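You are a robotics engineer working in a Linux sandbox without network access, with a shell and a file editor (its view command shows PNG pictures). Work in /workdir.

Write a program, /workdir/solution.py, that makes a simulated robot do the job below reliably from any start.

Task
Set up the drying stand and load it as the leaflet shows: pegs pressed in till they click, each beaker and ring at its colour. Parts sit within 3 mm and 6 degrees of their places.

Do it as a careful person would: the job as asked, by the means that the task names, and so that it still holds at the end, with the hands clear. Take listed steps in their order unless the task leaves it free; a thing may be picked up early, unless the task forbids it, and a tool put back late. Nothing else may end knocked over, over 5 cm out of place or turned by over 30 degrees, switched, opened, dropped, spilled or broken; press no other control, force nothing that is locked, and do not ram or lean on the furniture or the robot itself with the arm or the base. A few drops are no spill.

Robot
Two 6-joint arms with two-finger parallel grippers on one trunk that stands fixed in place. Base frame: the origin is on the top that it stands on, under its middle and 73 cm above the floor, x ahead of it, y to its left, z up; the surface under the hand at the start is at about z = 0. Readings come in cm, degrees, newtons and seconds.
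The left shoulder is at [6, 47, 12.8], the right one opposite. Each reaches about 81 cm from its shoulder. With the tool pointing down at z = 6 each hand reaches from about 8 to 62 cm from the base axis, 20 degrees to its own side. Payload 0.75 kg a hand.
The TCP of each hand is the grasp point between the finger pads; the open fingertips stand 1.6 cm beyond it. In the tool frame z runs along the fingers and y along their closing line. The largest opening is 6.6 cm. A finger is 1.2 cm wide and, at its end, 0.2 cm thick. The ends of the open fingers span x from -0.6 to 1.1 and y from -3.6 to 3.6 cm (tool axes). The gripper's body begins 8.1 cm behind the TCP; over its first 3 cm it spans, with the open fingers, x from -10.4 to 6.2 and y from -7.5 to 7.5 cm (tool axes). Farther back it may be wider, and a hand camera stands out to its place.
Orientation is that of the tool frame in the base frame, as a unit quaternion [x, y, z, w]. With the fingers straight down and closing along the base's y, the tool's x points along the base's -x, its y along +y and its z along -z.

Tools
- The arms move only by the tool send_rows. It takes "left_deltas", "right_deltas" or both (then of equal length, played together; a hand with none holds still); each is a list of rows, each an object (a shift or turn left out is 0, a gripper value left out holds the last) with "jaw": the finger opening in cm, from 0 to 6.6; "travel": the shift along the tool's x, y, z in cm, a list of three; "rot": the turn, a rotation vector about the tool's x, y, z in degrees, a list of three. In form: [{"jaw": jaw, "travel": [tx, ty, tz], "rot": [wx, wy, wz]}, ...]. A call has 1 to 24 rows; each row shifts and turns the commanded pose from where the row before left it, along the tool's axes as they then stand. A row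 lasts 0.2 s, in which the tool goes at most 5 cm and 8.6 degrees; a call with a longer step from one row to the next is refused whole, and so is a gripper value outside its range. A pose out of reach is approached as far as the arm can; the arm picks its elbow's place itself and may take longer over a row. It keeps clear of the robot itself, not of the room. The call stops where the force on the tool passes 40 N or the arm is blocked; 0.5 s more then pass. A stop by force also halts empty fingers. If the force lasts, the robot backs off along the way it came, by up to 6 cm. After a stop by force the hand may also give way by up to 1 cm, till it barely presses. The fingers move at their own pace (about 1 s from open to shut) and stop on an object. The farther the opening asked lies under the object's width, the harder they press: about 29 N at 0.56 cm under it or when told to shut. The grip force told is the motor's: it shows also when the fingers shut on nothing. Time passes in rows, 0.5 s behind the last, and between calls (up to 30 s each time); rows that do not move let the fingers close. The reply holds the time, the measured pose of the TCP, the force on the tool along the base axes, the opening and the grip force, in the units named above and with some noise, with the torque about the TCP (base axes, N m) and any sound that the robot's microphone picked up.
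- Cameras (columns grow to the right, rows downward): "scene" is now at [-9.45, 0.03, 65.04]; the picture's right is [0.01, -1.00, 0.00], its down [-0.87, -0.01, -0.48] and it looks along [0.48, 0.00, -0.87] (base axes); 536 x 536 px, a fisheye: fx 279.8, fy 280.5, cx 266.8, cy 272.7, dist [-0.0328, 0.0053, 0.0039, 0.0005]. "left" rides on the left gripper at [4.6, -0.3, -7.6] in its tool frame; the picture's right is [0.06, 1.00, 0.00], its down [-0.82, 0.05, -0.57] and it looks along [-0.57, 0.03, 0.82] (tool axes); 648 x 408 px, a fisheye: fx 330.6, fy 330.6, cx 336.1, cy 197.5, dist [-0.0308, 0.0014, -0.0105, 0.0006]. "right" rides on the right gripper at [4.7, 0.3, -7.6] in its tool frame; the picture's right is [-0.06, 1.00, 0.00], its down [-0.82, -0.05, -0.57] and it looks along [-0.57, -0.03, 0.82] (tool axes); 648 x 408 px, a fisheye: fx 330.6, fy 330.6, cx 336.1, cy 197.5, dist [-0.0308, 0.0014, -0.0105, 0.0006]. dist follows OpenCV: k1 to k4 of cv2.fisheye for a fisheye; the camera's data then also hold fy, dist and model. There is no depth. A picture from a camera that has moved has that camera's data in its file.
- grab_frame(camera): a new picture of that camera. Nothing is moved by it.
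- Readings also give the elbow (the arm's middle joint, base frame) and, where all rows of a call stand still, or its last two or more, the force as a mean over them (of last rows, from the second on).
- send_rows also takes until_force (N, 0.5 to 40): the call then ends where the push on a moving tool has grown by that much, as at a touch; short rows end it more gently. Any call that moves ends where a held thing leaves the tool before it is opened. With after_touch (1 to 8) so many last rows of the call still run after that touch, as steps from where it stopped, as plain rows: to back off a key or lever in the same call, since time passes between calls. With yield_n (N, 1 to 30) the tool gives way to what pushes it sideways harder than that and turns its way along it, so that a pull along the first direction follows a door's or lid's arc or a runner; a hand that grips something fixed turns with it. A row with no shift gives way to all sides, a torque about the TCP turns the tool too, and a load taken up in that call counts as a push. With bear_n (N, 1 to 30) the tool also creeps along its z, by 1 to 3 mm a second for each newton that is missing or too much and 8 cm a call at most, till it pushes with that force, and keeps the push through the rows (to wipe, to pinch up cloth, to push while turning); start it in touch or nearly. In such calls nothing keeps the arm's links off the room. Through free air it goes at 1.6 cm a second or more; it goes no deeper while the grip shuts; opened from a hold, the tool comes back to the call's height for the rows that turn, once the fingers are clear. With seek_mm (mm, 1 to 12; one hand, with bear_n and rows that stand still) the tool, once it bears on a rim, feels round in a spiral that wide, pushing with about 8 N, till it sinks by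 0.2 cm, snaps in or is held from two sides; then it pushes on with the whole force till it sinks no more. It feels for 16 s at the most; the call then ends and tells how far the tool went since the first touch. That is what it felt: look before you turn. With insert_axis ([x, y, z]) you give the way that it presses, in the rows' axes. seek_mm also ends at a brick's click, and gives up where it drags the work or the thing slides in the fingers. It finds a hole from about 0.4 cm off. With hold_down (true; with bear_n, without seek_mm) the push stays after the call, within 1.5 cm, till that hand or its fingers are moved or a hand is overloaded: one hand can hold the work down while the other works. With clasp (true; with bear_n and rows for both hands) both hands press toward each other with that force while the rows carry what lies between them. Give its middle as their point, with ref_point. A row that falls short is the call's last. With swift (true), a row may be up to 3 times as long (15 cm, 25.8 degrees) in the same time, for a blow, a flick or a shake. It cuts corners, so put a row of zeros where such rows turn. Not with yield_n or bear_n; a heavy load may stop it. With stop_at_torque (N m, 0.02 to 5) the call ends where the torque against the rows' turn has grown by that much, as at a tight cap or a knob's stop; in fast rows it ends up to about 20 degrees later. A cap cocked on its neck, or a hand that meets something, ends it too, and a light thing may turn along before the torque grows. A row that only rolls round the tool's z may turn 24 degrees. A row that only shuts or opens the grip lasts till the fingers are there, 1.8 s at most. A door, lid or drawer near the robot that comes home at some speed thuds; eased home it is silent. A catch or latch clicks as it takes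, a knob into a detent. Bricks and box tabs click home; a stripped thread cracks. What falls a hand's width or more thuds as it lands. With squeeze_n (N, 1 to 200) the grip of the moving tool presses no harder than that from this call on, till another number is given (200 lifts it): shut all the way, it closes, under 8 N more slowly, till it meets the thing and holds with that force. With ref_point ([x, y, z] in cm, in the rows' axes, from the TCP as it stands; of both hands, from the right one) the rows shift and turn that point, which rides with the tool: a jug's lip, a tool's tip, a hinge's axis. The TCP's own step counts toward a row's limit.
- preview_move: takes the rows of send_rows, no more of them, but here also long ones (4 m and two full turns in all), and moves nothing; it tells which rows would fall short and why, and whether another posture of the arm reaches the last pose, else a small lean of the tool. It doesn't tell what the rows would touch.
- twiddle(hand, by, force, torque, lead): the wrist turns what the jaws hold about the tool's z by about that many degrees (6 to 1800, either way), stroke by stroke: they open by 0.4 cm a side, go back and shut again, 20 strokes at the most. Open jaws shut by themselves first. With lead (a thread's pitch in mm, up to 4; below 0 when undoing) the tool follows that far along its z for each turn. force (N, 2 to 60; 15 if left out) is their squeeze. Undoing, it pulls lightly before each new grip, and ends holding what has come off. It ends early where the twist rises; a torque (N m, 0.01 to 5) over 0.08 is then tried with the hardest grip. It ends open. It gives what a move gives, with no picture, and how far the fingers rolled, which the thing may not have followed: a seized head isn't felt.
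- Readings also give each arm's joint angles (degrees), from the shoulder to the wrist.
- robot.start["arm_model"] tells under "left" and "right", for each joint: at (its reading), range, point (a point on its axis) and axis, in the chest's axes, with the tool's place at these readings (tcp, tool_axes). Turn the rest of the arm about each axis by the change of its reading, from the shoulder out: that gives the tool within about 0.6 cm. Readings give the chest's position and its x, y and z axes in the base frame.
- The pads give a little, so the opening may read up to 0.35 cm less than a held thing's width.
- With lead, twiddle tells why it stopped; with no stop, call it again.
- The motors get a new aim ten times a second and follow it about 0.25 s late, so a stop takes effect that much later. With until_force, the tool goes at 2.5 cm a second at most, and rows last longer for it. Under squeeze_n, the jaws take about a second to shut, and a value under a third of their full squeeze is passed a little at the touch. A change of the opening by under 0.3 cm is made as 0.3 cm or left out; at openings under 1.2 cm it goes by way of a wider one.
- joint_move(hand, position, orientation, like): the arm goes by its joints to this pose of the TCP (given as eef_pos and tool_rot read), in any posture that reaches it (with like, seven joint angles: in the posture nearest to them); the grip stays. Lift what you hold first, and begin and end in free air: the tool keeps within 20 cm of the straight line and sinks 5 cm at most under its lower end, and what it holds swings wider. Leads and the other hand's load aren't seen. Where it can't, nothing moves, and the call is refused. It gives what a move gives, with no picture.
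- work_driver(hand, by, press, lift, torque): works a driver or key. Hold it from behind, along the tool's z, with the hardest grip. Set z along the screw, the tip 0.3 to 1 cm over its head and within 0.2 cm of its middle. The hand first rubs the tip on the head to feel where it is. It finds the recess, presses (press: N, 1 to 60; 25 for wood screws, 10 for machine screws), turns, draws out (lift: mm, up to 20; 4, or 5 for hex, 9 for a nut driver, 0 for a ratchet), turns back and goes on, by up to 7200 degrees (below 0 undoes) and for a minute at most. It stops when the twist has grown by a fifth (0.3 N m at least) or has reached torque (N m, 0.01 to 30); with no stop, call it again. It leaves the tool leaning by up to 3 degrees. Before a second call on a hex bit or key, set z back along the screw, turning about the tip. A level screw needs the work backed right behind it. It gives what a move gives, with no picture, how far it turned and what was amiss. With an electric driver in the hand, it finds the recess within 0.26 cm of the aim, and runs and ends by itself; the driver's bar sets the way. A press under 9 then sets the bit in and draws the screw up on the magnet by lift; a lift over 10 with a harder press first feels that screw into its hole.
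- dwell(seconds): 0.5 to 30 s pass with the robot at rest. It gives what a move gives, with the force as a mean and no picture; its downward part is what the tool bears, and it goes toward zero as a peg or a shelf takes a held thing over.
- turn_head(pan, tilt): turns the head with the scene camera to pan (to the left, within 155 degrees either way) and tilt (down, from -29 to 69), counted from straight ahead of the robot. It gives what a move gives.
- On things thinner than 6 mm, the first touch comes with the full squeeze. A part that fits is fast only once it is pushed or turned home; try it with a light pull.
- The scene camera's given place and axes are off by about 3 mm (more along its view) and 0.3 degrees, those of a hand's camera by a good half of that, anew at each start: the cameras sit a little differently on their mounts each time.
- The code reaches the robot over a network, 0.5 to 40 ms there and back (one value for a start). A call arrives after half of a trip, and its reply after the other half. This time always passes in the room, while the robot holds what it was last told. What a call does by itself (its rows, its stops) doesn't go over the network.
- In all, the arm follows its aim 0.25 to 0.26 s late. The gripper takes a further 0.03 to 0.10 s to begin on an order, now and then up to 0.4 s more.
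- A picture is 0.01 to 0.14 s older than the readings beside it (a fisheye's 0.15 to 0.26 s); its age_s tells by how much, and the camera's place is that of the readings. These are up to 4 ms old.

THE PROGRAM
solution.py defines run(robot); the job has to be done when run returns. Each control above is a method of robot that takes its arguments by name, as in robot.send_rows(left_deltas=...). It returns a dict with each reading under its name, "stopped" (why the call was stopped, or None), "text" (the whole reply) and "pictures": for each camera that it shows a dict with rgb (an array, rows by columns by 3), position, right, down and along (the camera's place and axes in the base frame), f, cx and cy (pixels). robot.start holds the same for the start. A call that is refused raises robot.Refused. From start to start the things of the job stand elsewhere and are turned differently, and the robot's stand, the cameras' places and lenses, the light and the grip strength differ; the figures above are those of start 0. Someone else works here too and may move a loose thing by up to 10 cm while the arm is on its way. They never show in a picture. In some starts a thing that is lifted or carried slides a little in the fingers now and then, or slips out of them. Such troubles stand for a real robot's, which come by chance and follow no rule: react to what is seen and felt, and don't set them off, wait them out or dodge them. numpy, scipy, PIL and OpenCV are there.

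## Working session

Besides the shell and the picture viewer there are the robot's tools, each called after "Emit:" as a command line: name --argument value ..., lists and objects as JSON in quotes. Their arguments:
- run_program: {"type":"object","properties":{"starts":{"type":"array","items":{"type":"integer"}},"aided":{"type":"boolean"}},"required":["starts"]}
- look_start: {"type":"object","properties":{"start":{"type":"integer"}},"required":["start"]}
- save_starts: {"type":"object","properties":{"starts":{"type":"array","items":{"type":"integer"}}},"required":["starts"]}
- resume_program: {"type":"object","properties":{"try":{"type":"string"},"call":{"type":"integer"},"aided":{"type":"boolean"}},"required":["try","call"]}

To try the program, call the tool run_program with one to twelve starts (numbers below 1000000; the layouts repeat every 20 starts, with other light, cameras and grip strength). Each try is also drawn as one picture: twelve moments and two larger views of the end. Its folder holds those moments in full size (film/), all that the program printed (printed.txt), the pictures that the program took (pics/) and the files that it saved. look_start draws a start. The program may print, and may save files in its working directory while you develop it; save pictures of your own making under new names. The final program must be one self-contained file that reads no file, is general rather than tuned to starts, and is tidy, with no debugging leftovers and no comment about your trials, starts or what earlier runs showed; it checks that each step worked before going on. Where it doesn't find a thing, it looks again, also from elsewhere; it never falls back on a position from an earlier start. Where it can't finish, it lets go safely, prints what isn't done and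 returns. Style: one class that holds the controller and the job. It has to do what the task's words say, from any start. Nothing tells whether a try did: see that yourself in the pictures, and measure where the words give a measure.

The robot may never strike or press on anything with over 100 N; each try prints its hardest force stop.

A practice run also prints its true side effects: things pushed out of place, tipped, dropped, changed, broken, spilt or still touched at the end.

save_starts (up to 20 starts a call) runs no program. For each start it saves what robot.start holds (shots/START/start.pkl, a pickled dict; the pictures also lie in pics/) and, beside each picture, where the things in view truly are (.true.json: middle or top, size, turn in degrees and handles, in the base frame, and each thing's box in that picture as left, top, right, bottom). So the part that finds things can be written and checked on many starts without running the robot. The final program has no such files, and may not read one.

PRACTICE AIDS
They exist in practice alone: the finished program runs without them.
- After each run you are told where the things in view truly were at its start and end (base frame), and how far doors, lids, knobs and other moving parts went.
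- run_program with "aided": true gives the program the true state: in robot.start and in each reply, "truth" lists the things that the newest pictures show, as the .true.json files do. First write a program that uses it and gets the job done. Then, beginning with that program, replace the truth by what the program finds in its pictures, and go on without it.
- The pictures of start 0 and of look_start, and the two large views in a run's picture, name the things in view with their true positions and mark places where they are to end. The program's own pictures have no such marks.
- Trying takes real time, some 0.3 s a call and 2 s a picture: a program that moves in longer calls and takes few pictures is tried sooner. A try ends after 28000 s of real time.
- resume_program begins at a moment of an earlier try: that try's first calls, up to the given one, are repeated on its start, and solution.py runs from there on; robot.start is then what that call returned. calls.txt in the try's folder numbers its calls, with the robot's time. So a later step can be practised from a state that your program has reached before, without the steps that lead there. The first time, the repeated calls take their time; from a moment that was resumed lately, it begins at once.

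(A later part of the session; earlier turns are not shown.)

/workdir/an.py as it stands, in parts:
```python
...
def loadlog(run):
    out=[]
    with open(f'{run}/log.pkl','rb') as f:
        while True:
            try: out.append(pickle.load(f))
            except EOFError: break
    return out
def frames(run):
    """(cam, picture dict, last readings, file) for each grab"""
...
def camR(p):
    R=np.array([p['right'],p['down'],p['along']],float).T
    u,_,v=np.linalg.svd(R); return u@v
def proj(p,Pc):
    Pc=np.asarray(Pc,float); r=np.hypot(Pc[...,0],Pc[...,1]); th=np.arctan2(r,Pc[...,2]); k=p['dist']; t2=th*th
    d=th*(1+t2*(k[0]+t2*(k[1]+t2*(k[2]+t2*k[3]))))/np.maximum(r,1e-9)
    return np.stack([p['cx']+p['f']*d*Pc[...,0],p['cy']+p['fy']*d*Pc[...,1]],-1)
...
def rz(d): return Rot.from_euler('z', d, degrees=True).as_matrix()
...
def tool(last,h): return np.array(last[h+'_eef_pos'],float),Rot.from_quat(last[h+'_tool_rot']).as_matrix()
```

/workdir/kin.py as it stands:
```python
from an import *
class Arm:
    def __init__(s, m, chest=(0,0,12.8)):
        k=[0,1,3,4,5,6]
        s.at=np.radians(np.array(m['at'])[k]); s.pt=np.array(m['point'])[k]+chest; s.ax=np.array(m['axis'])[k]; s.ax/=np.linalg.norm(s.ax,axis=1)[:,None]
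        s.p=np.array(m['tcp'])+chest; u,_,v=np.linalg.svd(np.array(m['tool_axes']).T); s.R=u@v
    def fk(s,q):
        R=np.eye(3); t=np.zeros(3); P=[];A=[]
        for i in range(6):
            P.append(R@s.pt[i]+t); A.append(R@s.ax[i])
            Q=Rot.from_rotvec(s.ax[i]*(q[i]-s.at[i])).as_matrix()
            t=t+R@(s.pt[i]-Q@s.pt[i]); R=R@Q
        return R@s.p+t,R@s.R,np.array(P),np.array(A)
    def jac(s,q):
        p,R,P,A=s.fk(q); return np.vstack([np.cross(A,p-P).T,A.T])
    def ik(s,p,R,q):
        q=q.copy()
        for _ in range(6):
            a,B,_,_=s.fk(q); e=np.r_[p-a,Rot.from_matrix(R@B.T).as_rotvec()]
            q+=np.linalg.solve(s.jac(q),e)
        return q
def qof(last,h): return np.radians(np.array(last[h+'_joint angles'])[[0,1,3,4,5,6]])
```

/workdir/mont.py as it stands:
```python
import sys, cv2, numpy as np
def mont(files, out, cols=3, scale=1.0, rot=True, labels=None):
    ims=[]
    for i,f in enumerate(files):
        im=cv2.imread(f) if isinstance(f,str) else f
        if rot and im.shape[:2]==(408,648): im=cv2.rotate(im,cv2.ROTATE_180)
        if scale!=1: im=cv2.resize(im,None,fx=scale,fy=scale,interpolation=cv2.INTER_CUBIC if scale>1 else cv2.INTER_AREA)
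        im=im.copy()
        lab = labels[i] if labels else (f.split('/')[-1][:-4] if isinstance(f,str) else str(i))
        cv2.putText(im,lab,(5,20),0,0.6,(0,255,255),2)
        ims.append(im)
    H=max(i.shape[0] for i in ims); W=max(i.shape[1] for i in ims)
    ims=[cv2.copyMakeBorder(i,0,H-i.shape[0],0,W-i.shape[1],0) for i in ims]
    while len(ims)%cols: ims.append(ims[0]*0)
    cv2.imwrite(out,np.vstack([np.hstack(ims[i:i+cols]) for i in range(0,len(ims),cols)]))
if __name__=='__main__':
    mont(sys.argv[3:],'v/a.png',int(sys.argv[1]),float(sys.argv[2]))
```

View /workdir/v/a.png

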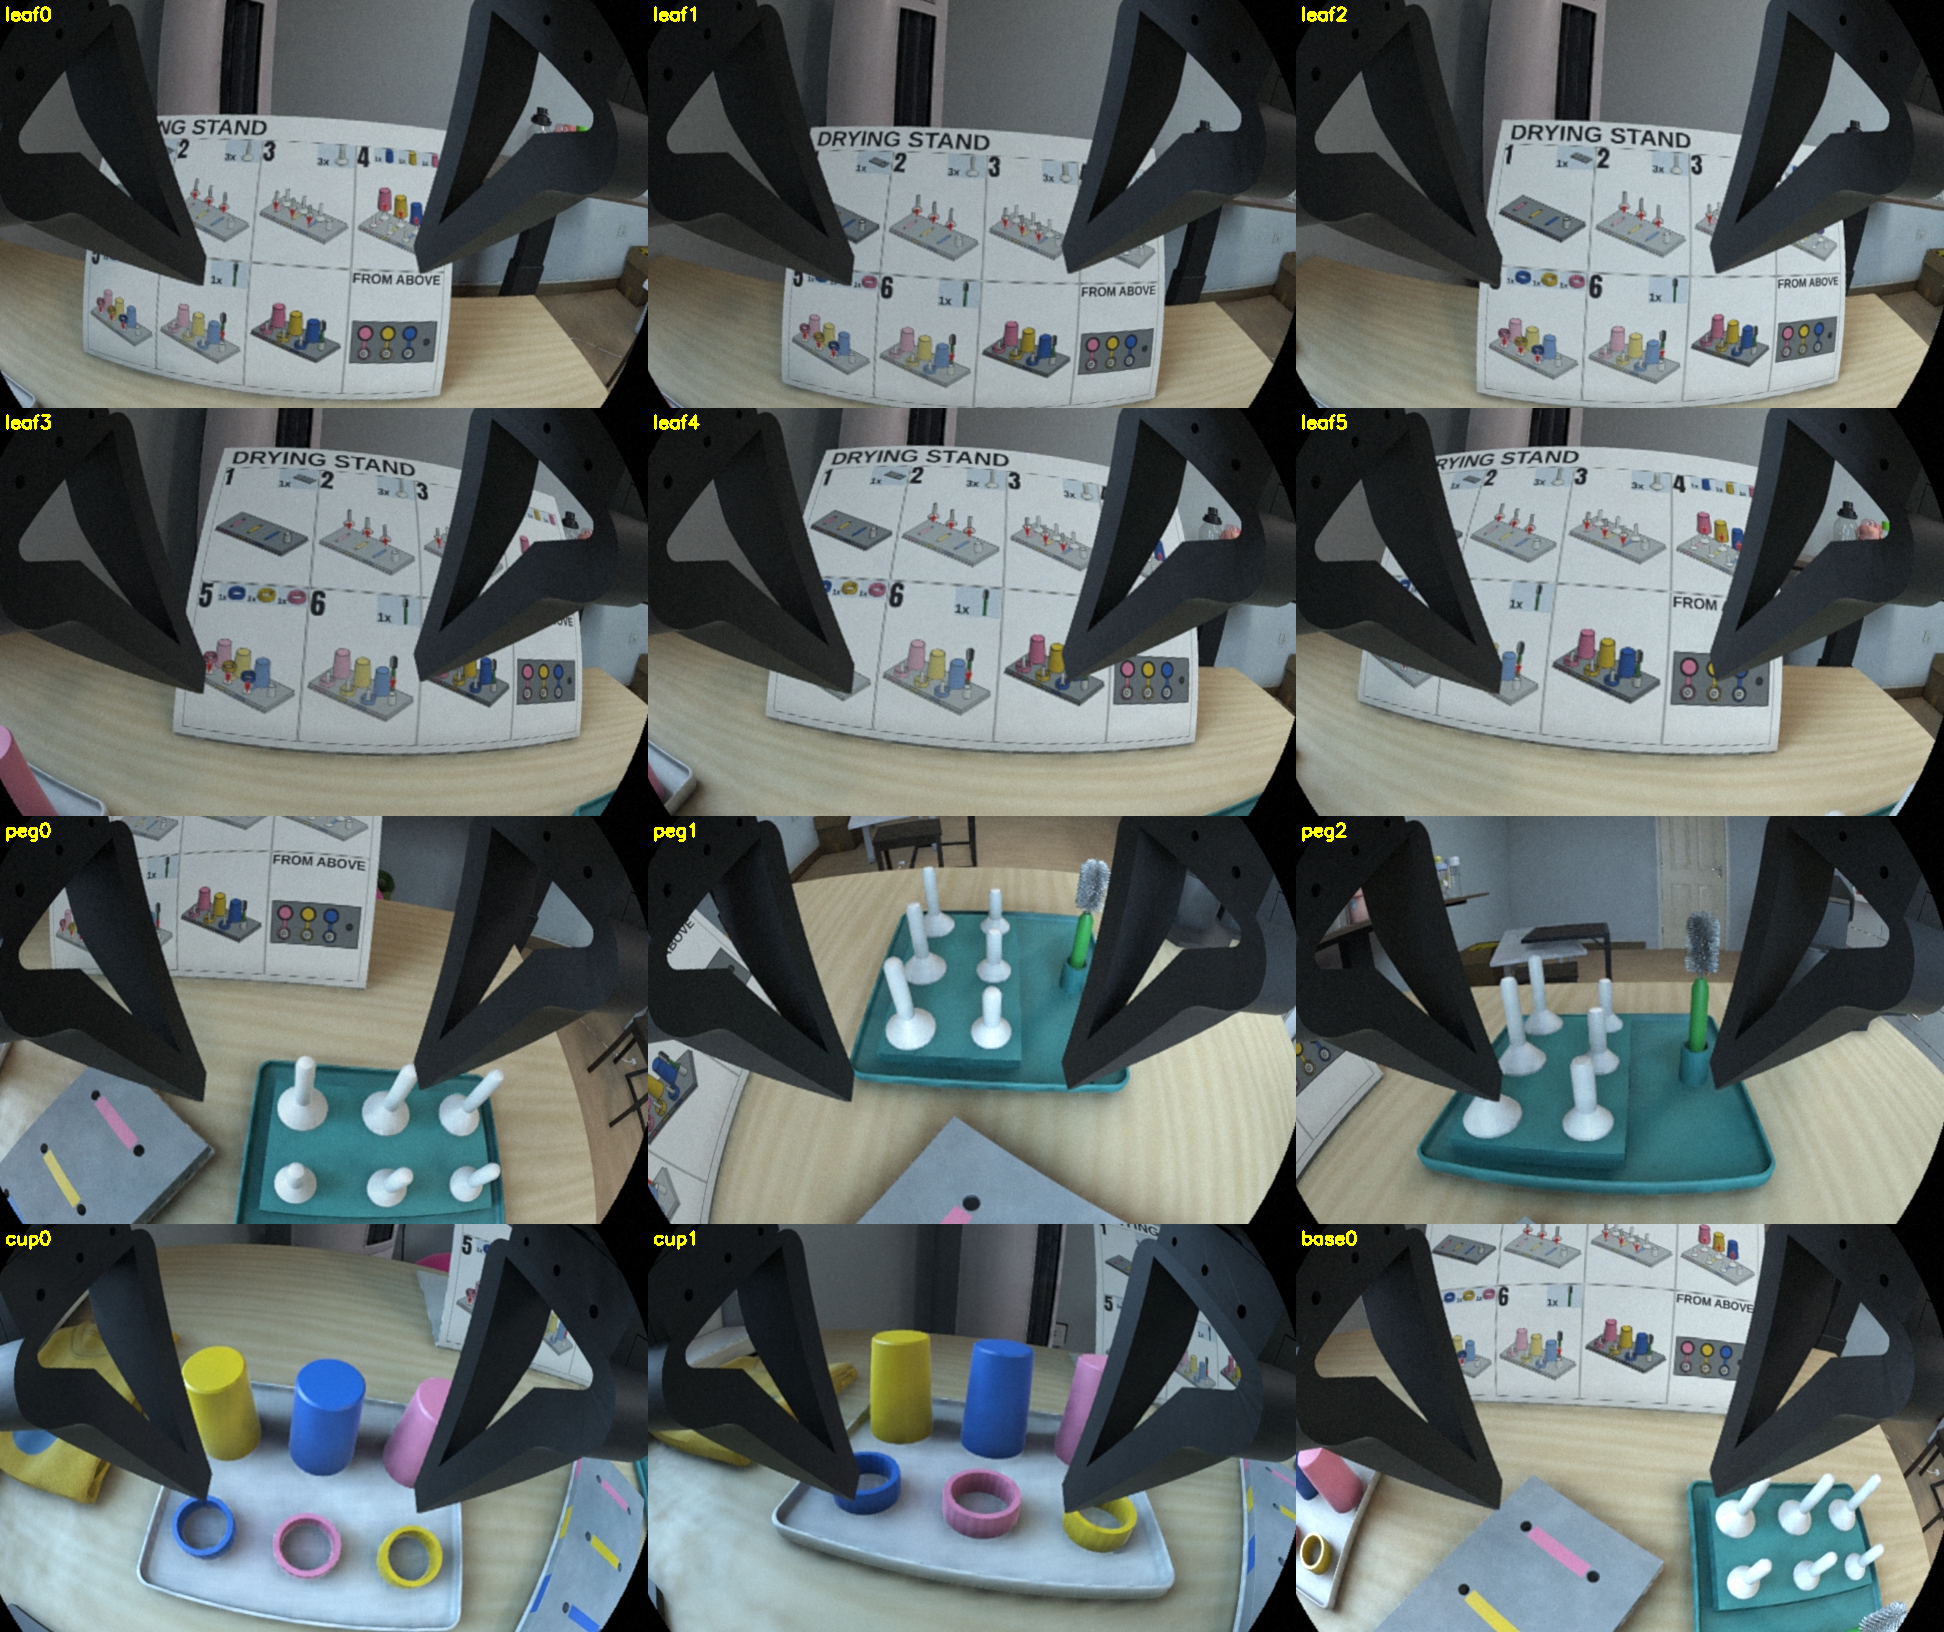

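```bash
cd /workdir && head -20 runs/003_start0/calls.txt | cut -c1-200; cat > t9.py <<'E'
from kin import *
log=loadlog('runs/003_start0'); st=log[0][3]
print(st['arm_model']['right']); print(st['chest position'])
print({k:v for k,v in st['pictures']['right'].items()})
arm=Arm(st['arm_model']['right']); E=[]
for n,name,kw,d in log[1:]:
    if 'right_eef_pos' in d:
        p,R=tool(d,'right'); a,B,_,_=arm.fk(qof(d,'right')); E.append(np.r_[p-a,Rot.from_matrix(R@B.T).as_rotvec(degrees=True)])
E=np.array(E); print(E.mean(0),E.std(0),abs(E).max(0))
print(log[5][3]['text'])
for cam,p,last,f,_ in frames('runs/003_start0')[1:12]:
    tp,tR=tool(last,cam); print(np.round(tR.T@(p['position']-tp),3), np.round((tR.T@camR(p))[:,2],4))
E
python3 t9.py; python3 mont.py 5 0.72 $(for i in $(seq 0 19); do ls shots/$i/pics/*scene.png; done)
```

```text
1 1.8 s send_rows
2 3.5 s send_rows
3 4.6 s turn_head
4 4.6 s grab_frame
5 7.2 s send_rows
6 8.2 s dwell
7 8.2 s grab_frame
8 9.4 s send_rows
9 10.4 s dwell
10 10.5 s grab_frame
11 13.0 s send_rows
12 14.1 s dwell
13 14.1 s grab_frame
14 15.1 s send_rows
15 16.1 s dwell
16 16.1 s grab_frame
17 17.1 s send_rows
18 18.1 s dwell
19 18.2 s grab_frame
20 22.6 s send_rows
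{'at': [52.52, 19.01, 0.0, 66.4, 0.17, 95.6, 52.18], 'range': [[-175.0, 175.0], [-104.0, 70.0], [0.0, 0.0], [2.0, 178.0], [-175.0, 175.0], [-105.0, 126.0], [-175.0, 175.0]], 'point': [[6.0, -47.0, -4.8], [6.0, -47.0, 0.0], [6.0, -47.0, 0.0], [15.37, -34.78, 26.43], [27.5, -18.96, 28.03], [33.57, -11.05, 28.83], [33.43, -11.17, 18.35]], 'axis': [[0.0, 0.0, 1.0], [-0.7936, 0.6085, 0.0], [0.0, 0.0, 0.0], [-0.7936, 0.6085, 0.0], [0.6065, 0.791, 0.08], [-0.7937, 0.6083, 0.003], [-0.0131, -0.0121, -0.9998]], 'slides': [False, False, False, False, False, False, False], 'tcp': [33.32, -11.29, 8.86], 'tool_axes': [[-0.9999, -0.0054, 0.0124], [-0.0055, 0.9999, -0.012], [-0.0123, -0.0121, -0.9999]]}
[-0.02, -0.02, 12.8]
{'position': array([ 28.77, -10.96,  29.42]), 'right': array([ 0.05,  1.  , -0.01]), 'down': array([ 0.82, -0.04,  0.57]), 'along': array([ 0.57, -0.04, -0.82]), 'f': 330.6, 'cx': 336.1, 'cy': 197.5, 'fy': 330.6, 'dist': array([-0.03,  0.  , -0.01,  0.  ]), 'model': 'fisheye', 'age_s': 0.238}
[-0.02  0.02  0.01  0.02  0.01  0.05] [0.03 0.02 0.02 0.04 0.05 0.07] [0.06 0.05 0.07 0.12 0.13 0.16]
time: 7.2
left_eef_pos: [25.12, 31.81, 27.93]
left_tool_rot: [-0.001, 1.0, -0.002, 0.003]
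left_ft_force: [5.5, -6.0, 4.2]
left_moment: [-0.16, -0.27, 0.02]
left_opening: 6.59
left_finger_force: 0.1
left_joint angles: [38.5, -21.2, 0.0, 101.6, 0.0, 99.2, 38.6]
left_elbow: [1.89, 50.3, 42.9]
right_eef_pos: [21.4, -5.78, 11.62]
right_tool_rot: [-0.555, 0.81, 0.101, 0.159]
right_ft_force: [-2.9, -7.2, 0.0]
right_moment: [-0.19, -0.02, 0.01]
right_opening: 6.59
right_finger_force: 0.0
right_joint angles: [70.1, 6.1, 0.0, 107.2, -1.7, 45.2, 2.2]
right_elbow: [9.09, -38.5, 42.0]
right joints allow a turn about the tool's z of: [170.0, -170.0]
chest position: [-0.02, -0.02, 12.8]
chest axes: [[1.0, 0.0, 0.0], [0.0, 1.0, 0.0], [0.0, 0.0, 1.0]]
head pan, tilt: [-0.1, 60.0]
[ 4.62  0.3  -7.71] [-0.58 -0.04  0.82]
[ 4.64  0.26 -7.71] [-0.58 -0.04  0.82]
[ 4.66  0.27 -7.72] [-0.58 -0.04  0.82]
[ 4.64  0.26 -7.71] [-0.57 -0.04  0.82]
[ 4.65  0.26 -7.7 ] [-0.57 -0.03  0.82]
[ 4.62  0.27 -7.69] [-0.57 -0.03  0.82]
[ 4.62  0.29 -7.73] [-0.57 -0.04  0.82]
[ 4.64  0.27 -7.7 ] [-0.58 -0.03  0.82]
[ 4.66  0.26 -7.7 ] [-0.57 -0.03  0.82]
[ 4.63  0.25 -7.71] [-0.57 -0.03  0.82]
[ 4.67  0.24 -7.71] [-0.58 -0.03  0.82]
```

View /workdir/v/a.png

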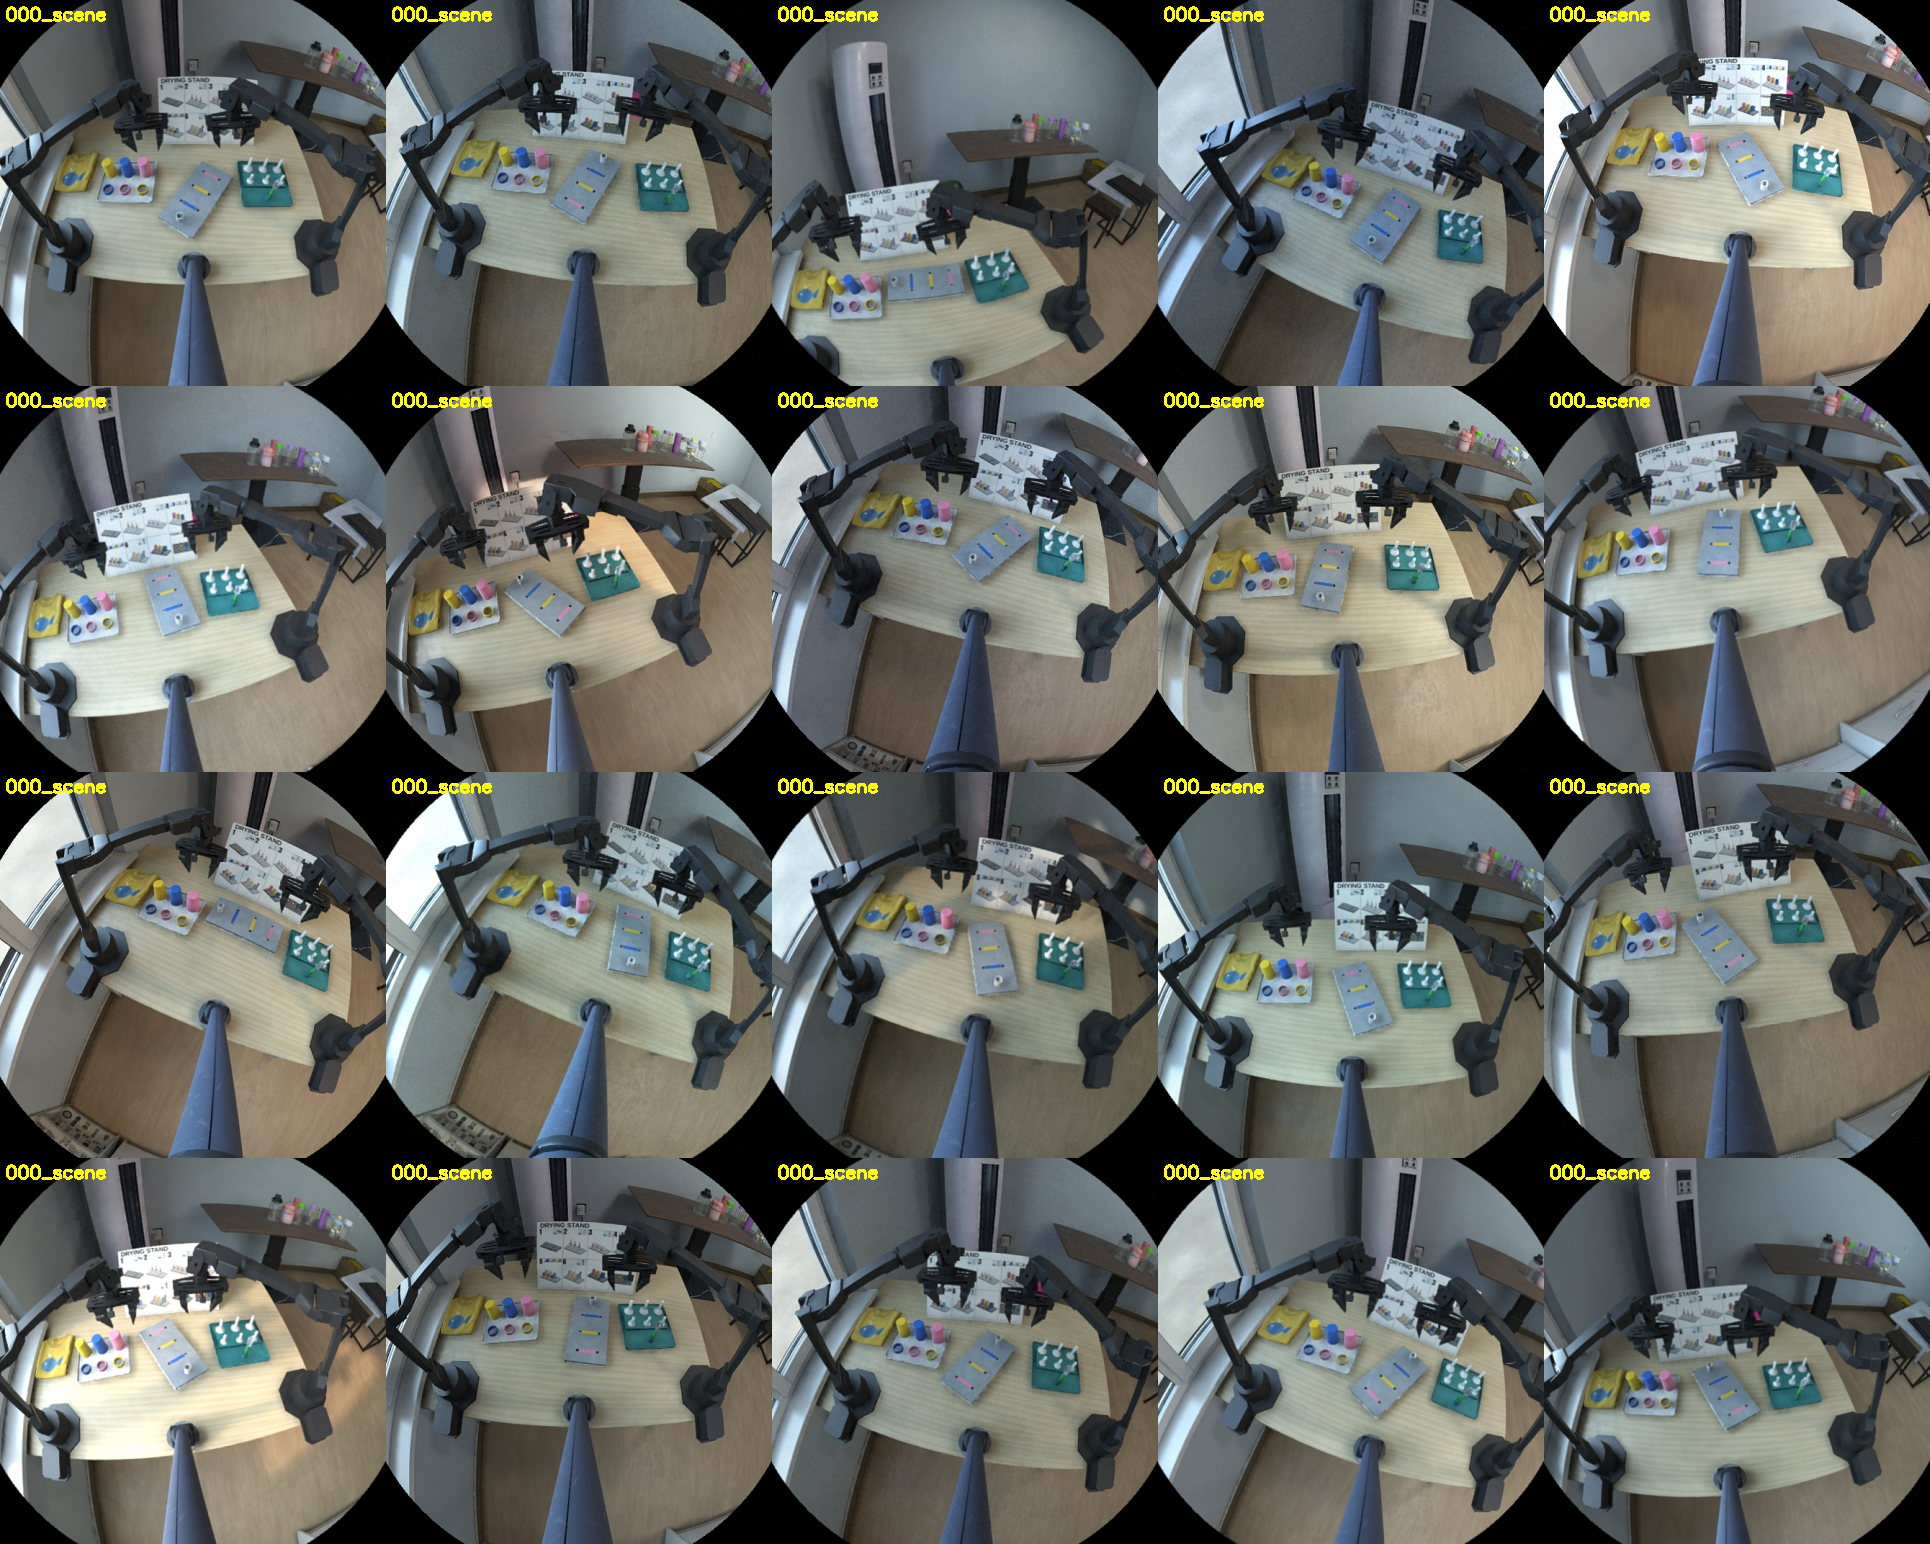

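```bash
cd /workdir && cat > t10.py <<'E'
from kin import *
log=loadlog('runs/003_start0')
for n,name,kw,d in log[1:12]:
    for c,p in d['pictures'].items(): print(c,p['position'].tolist(),p['right'].tolist(),p['dist'].tolist())
S={}
for i in range(20):
    st=pickle.load(open(f'shots/{i}/start.pkl','rb')); p=st['pictures']['scene']; T=json.load(open(glob.glob(f'shots/{i}/pics/*scene.true.json')[0]))
    if i==0: print(str(T)[:600])
    T=T if isinstance(T,list) else T['things']
    R=camR(p); img=p['rgb'].astype(float)
    def samp(P,pick=None):
        u,v=np.round(proj(p,(np.array(P)-p['position'])@R)).astype(int)
        w=img[v-2:v+3,u-2:u+3].reshape(-1,3)
        if pick is None: return np.median(w,0)
        return w[np.argsort(-(w@pick))[:4]].mean(0)
    for t in T:
        c=np.array(t['centre']); n=t['name']; put=lambda k,v:S.setdefault(k,[]).append(v)
        if n.endswith('beaker'): put(n+' side',samp(c+[-2.2,0,0])); put(n+' top',samp(c+[0,0,3.9]))
        if 'stone' in n:
            Q=rz(t['yaw']); o=np.r_[c[:2],2]
            put('slab',samp(o+Q@[1.2,0,0])); put('pink strip',samp(o+Q@[-10.2,0,0],np.array([.8,-1,.2])));put('yellow strip',samp(o+Q@[-2.6,0,0],np.array([.5,.5,-1])));put('blue strip',samp(o+Q@[5,0,0],np.array([-.8,-.2,1])))
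            put('table',samp([12,-18,0]))
        if 'teal' in n: put('teal',samp(c+[-6,5,-1]))
        if 'white' in n: put('tray',samp(c+[-8,3.6,0]))
        if 'brush' in n: put('green',samp(c+[0,0,-1],np.array([-.3,1,-.7])))
        if 'long' in n: put('peg',samp(c+[-1,0,-2],np.array([1,0,0])))
for k,v in S.items():
    v=np.array(v); L=np.log(v+10); a=L[:,0]-L[:,1]; b=L[:,1]-L[:,2]
    print('%20s'%k,np.median(v,0),'G %3d-%3d'%(v[:,1].min(),v[:,1].max()),'r-g %.2f [%.2f %.2f]'%(np.median(a),a.min(),a.max()),'g-b %.2f [%.2f %.2f]'%(np.median(b),b.min(),b.max()))
E
python3 t10.py; python3 mont.py 5 0.6 $(for i in $(seq 0 19); do ls shots/$i/pics/*left.png shots/$i/pics/*right.png; done)
```

```text
scene [-9.34, -0.01, 65.16] [-0.0011, -1.0, 0.0] [-0.0328, 0.0053, 0.0039, 0.0005]
right [18.51, -12.22, 17.02] [-0.9099, 0.4148, 0.0084] [-0.0308, 0.0014, -0.0105, 0.0006]
right [18.27, -10.16, 20.98] [-0.7229, 0.6906, 0.0205] [-0.0308, 0.0014, -0.0105, 0.0006]
{'time_s': 0.0, 'things': [{'name': 'stone drying stand base', 'centre': [26.1, -1.3, 2.7], 'size': [29.4, 14.4, 5.4], 'yaw': 148.0, 'tilt': 0, 'foot_top_z': [0.0, 5.4], 'box': [220, 225, 324, 334]}, {'name': 'pink beaker', 'centre': [37.1, 19.0, 4.6], 'size': [5.2, 5.2, 7.8], 'yaw': -90.0, 'tilt': 0, 'foot_top_z': [0.7, 8.5], 'box': [191, 217, 214, 248]}, {'name': 'pink beaker ring', 'centre': [28.8, 26.7, 1.5], 'size': [4.5, 4.5, 1.6], 'yaw': -90.0, 'tilt': 0, 'foot_top_z': [0.7, 2.3], 'box': [166, 255, 181, 271]}, {'name': 'yellow beaker', 'centre': [37.2, 34.2, 4.6], 'size': [5.2, 5.2, 7.8
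                slab [119.5 139.5 156. ] G 114-206 r-g -0.15 [-0.23 -0.05] g-b -0.11 [-0.21 -0.04]
          pink strip [177.25 127.   164.88] G 105-187 r-g 0.31 [0.24 0.37] g-b -0.24 [-0.33 -0.17]
        yellow strip [177.   172.75  63.38] G 147-241 r-g 0.03 [-0.05 0.09] g-b 0.89 [0.32 1.04]
          blue strip [ 44.    92.62 175.25] G  71-136 r-g -0.64 [-0.76 -0.39] g-b -0.59 [-0.70 -0.41]
               table [175.5 179.  158. ] G 147-246 r-g -0.01 [-0.07 0.04] g-b 0.11 [0.05 0.16]
    pink beaker side [159.  103.  130.5] G  78-167 r-g 0.38 [0.29 0.47] g-b -0.23 [-0.26 -0.15]
     pink beaker top [196.5 131.  171.5] G 109-201 r-g 0.36 [0.23 0.42] g-b -0.27 [-0.36 -0.19]
  yellow beaker side [147.5 142.5  44.5] G  96-218 r-g 0.05 [-0.03 0.12] g-b 0.98 [0.78 1.07]
   yellow beaker top [192.  181.5  56. ] G 155-255 r-g 0.03 [-0.04 0.09] g-b 1.07 [0.74 1.21]
    blue beaker side [ 42.  77. 147.] G  63-125 r-g -0.55 [-0.63 -0.43] g-b -0.59 [-0.64 -0.51]
     blue beaker top [ 42.  99. 193.] G  79-159 r-g -0.74 [-0.83 -0.66] g-b -0.63 [-0.71 -0.45]
               green [ 54.62 146.    87.88] G 109-211 r-g -0.87 [-0.96 -0.74] g-b 0.48 [0.39 0.54]
                 peg [182.12 204.88 215.5 ] G 151-255 r-g -0.09 [-0.17 0.04] g-b -0.04 [-0.12 0.05]
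                tray [157. 177. 189.] G 147-255 r-g -0.10 [-0.17 0.00] g-b -0.08 [-0.16 0.00]
                teal [ 51.5 115.  122.5] G  98-150 r-g -0.71 [-0.79 -0.58] g-b -0.06 [-0.13 -0.02]
```

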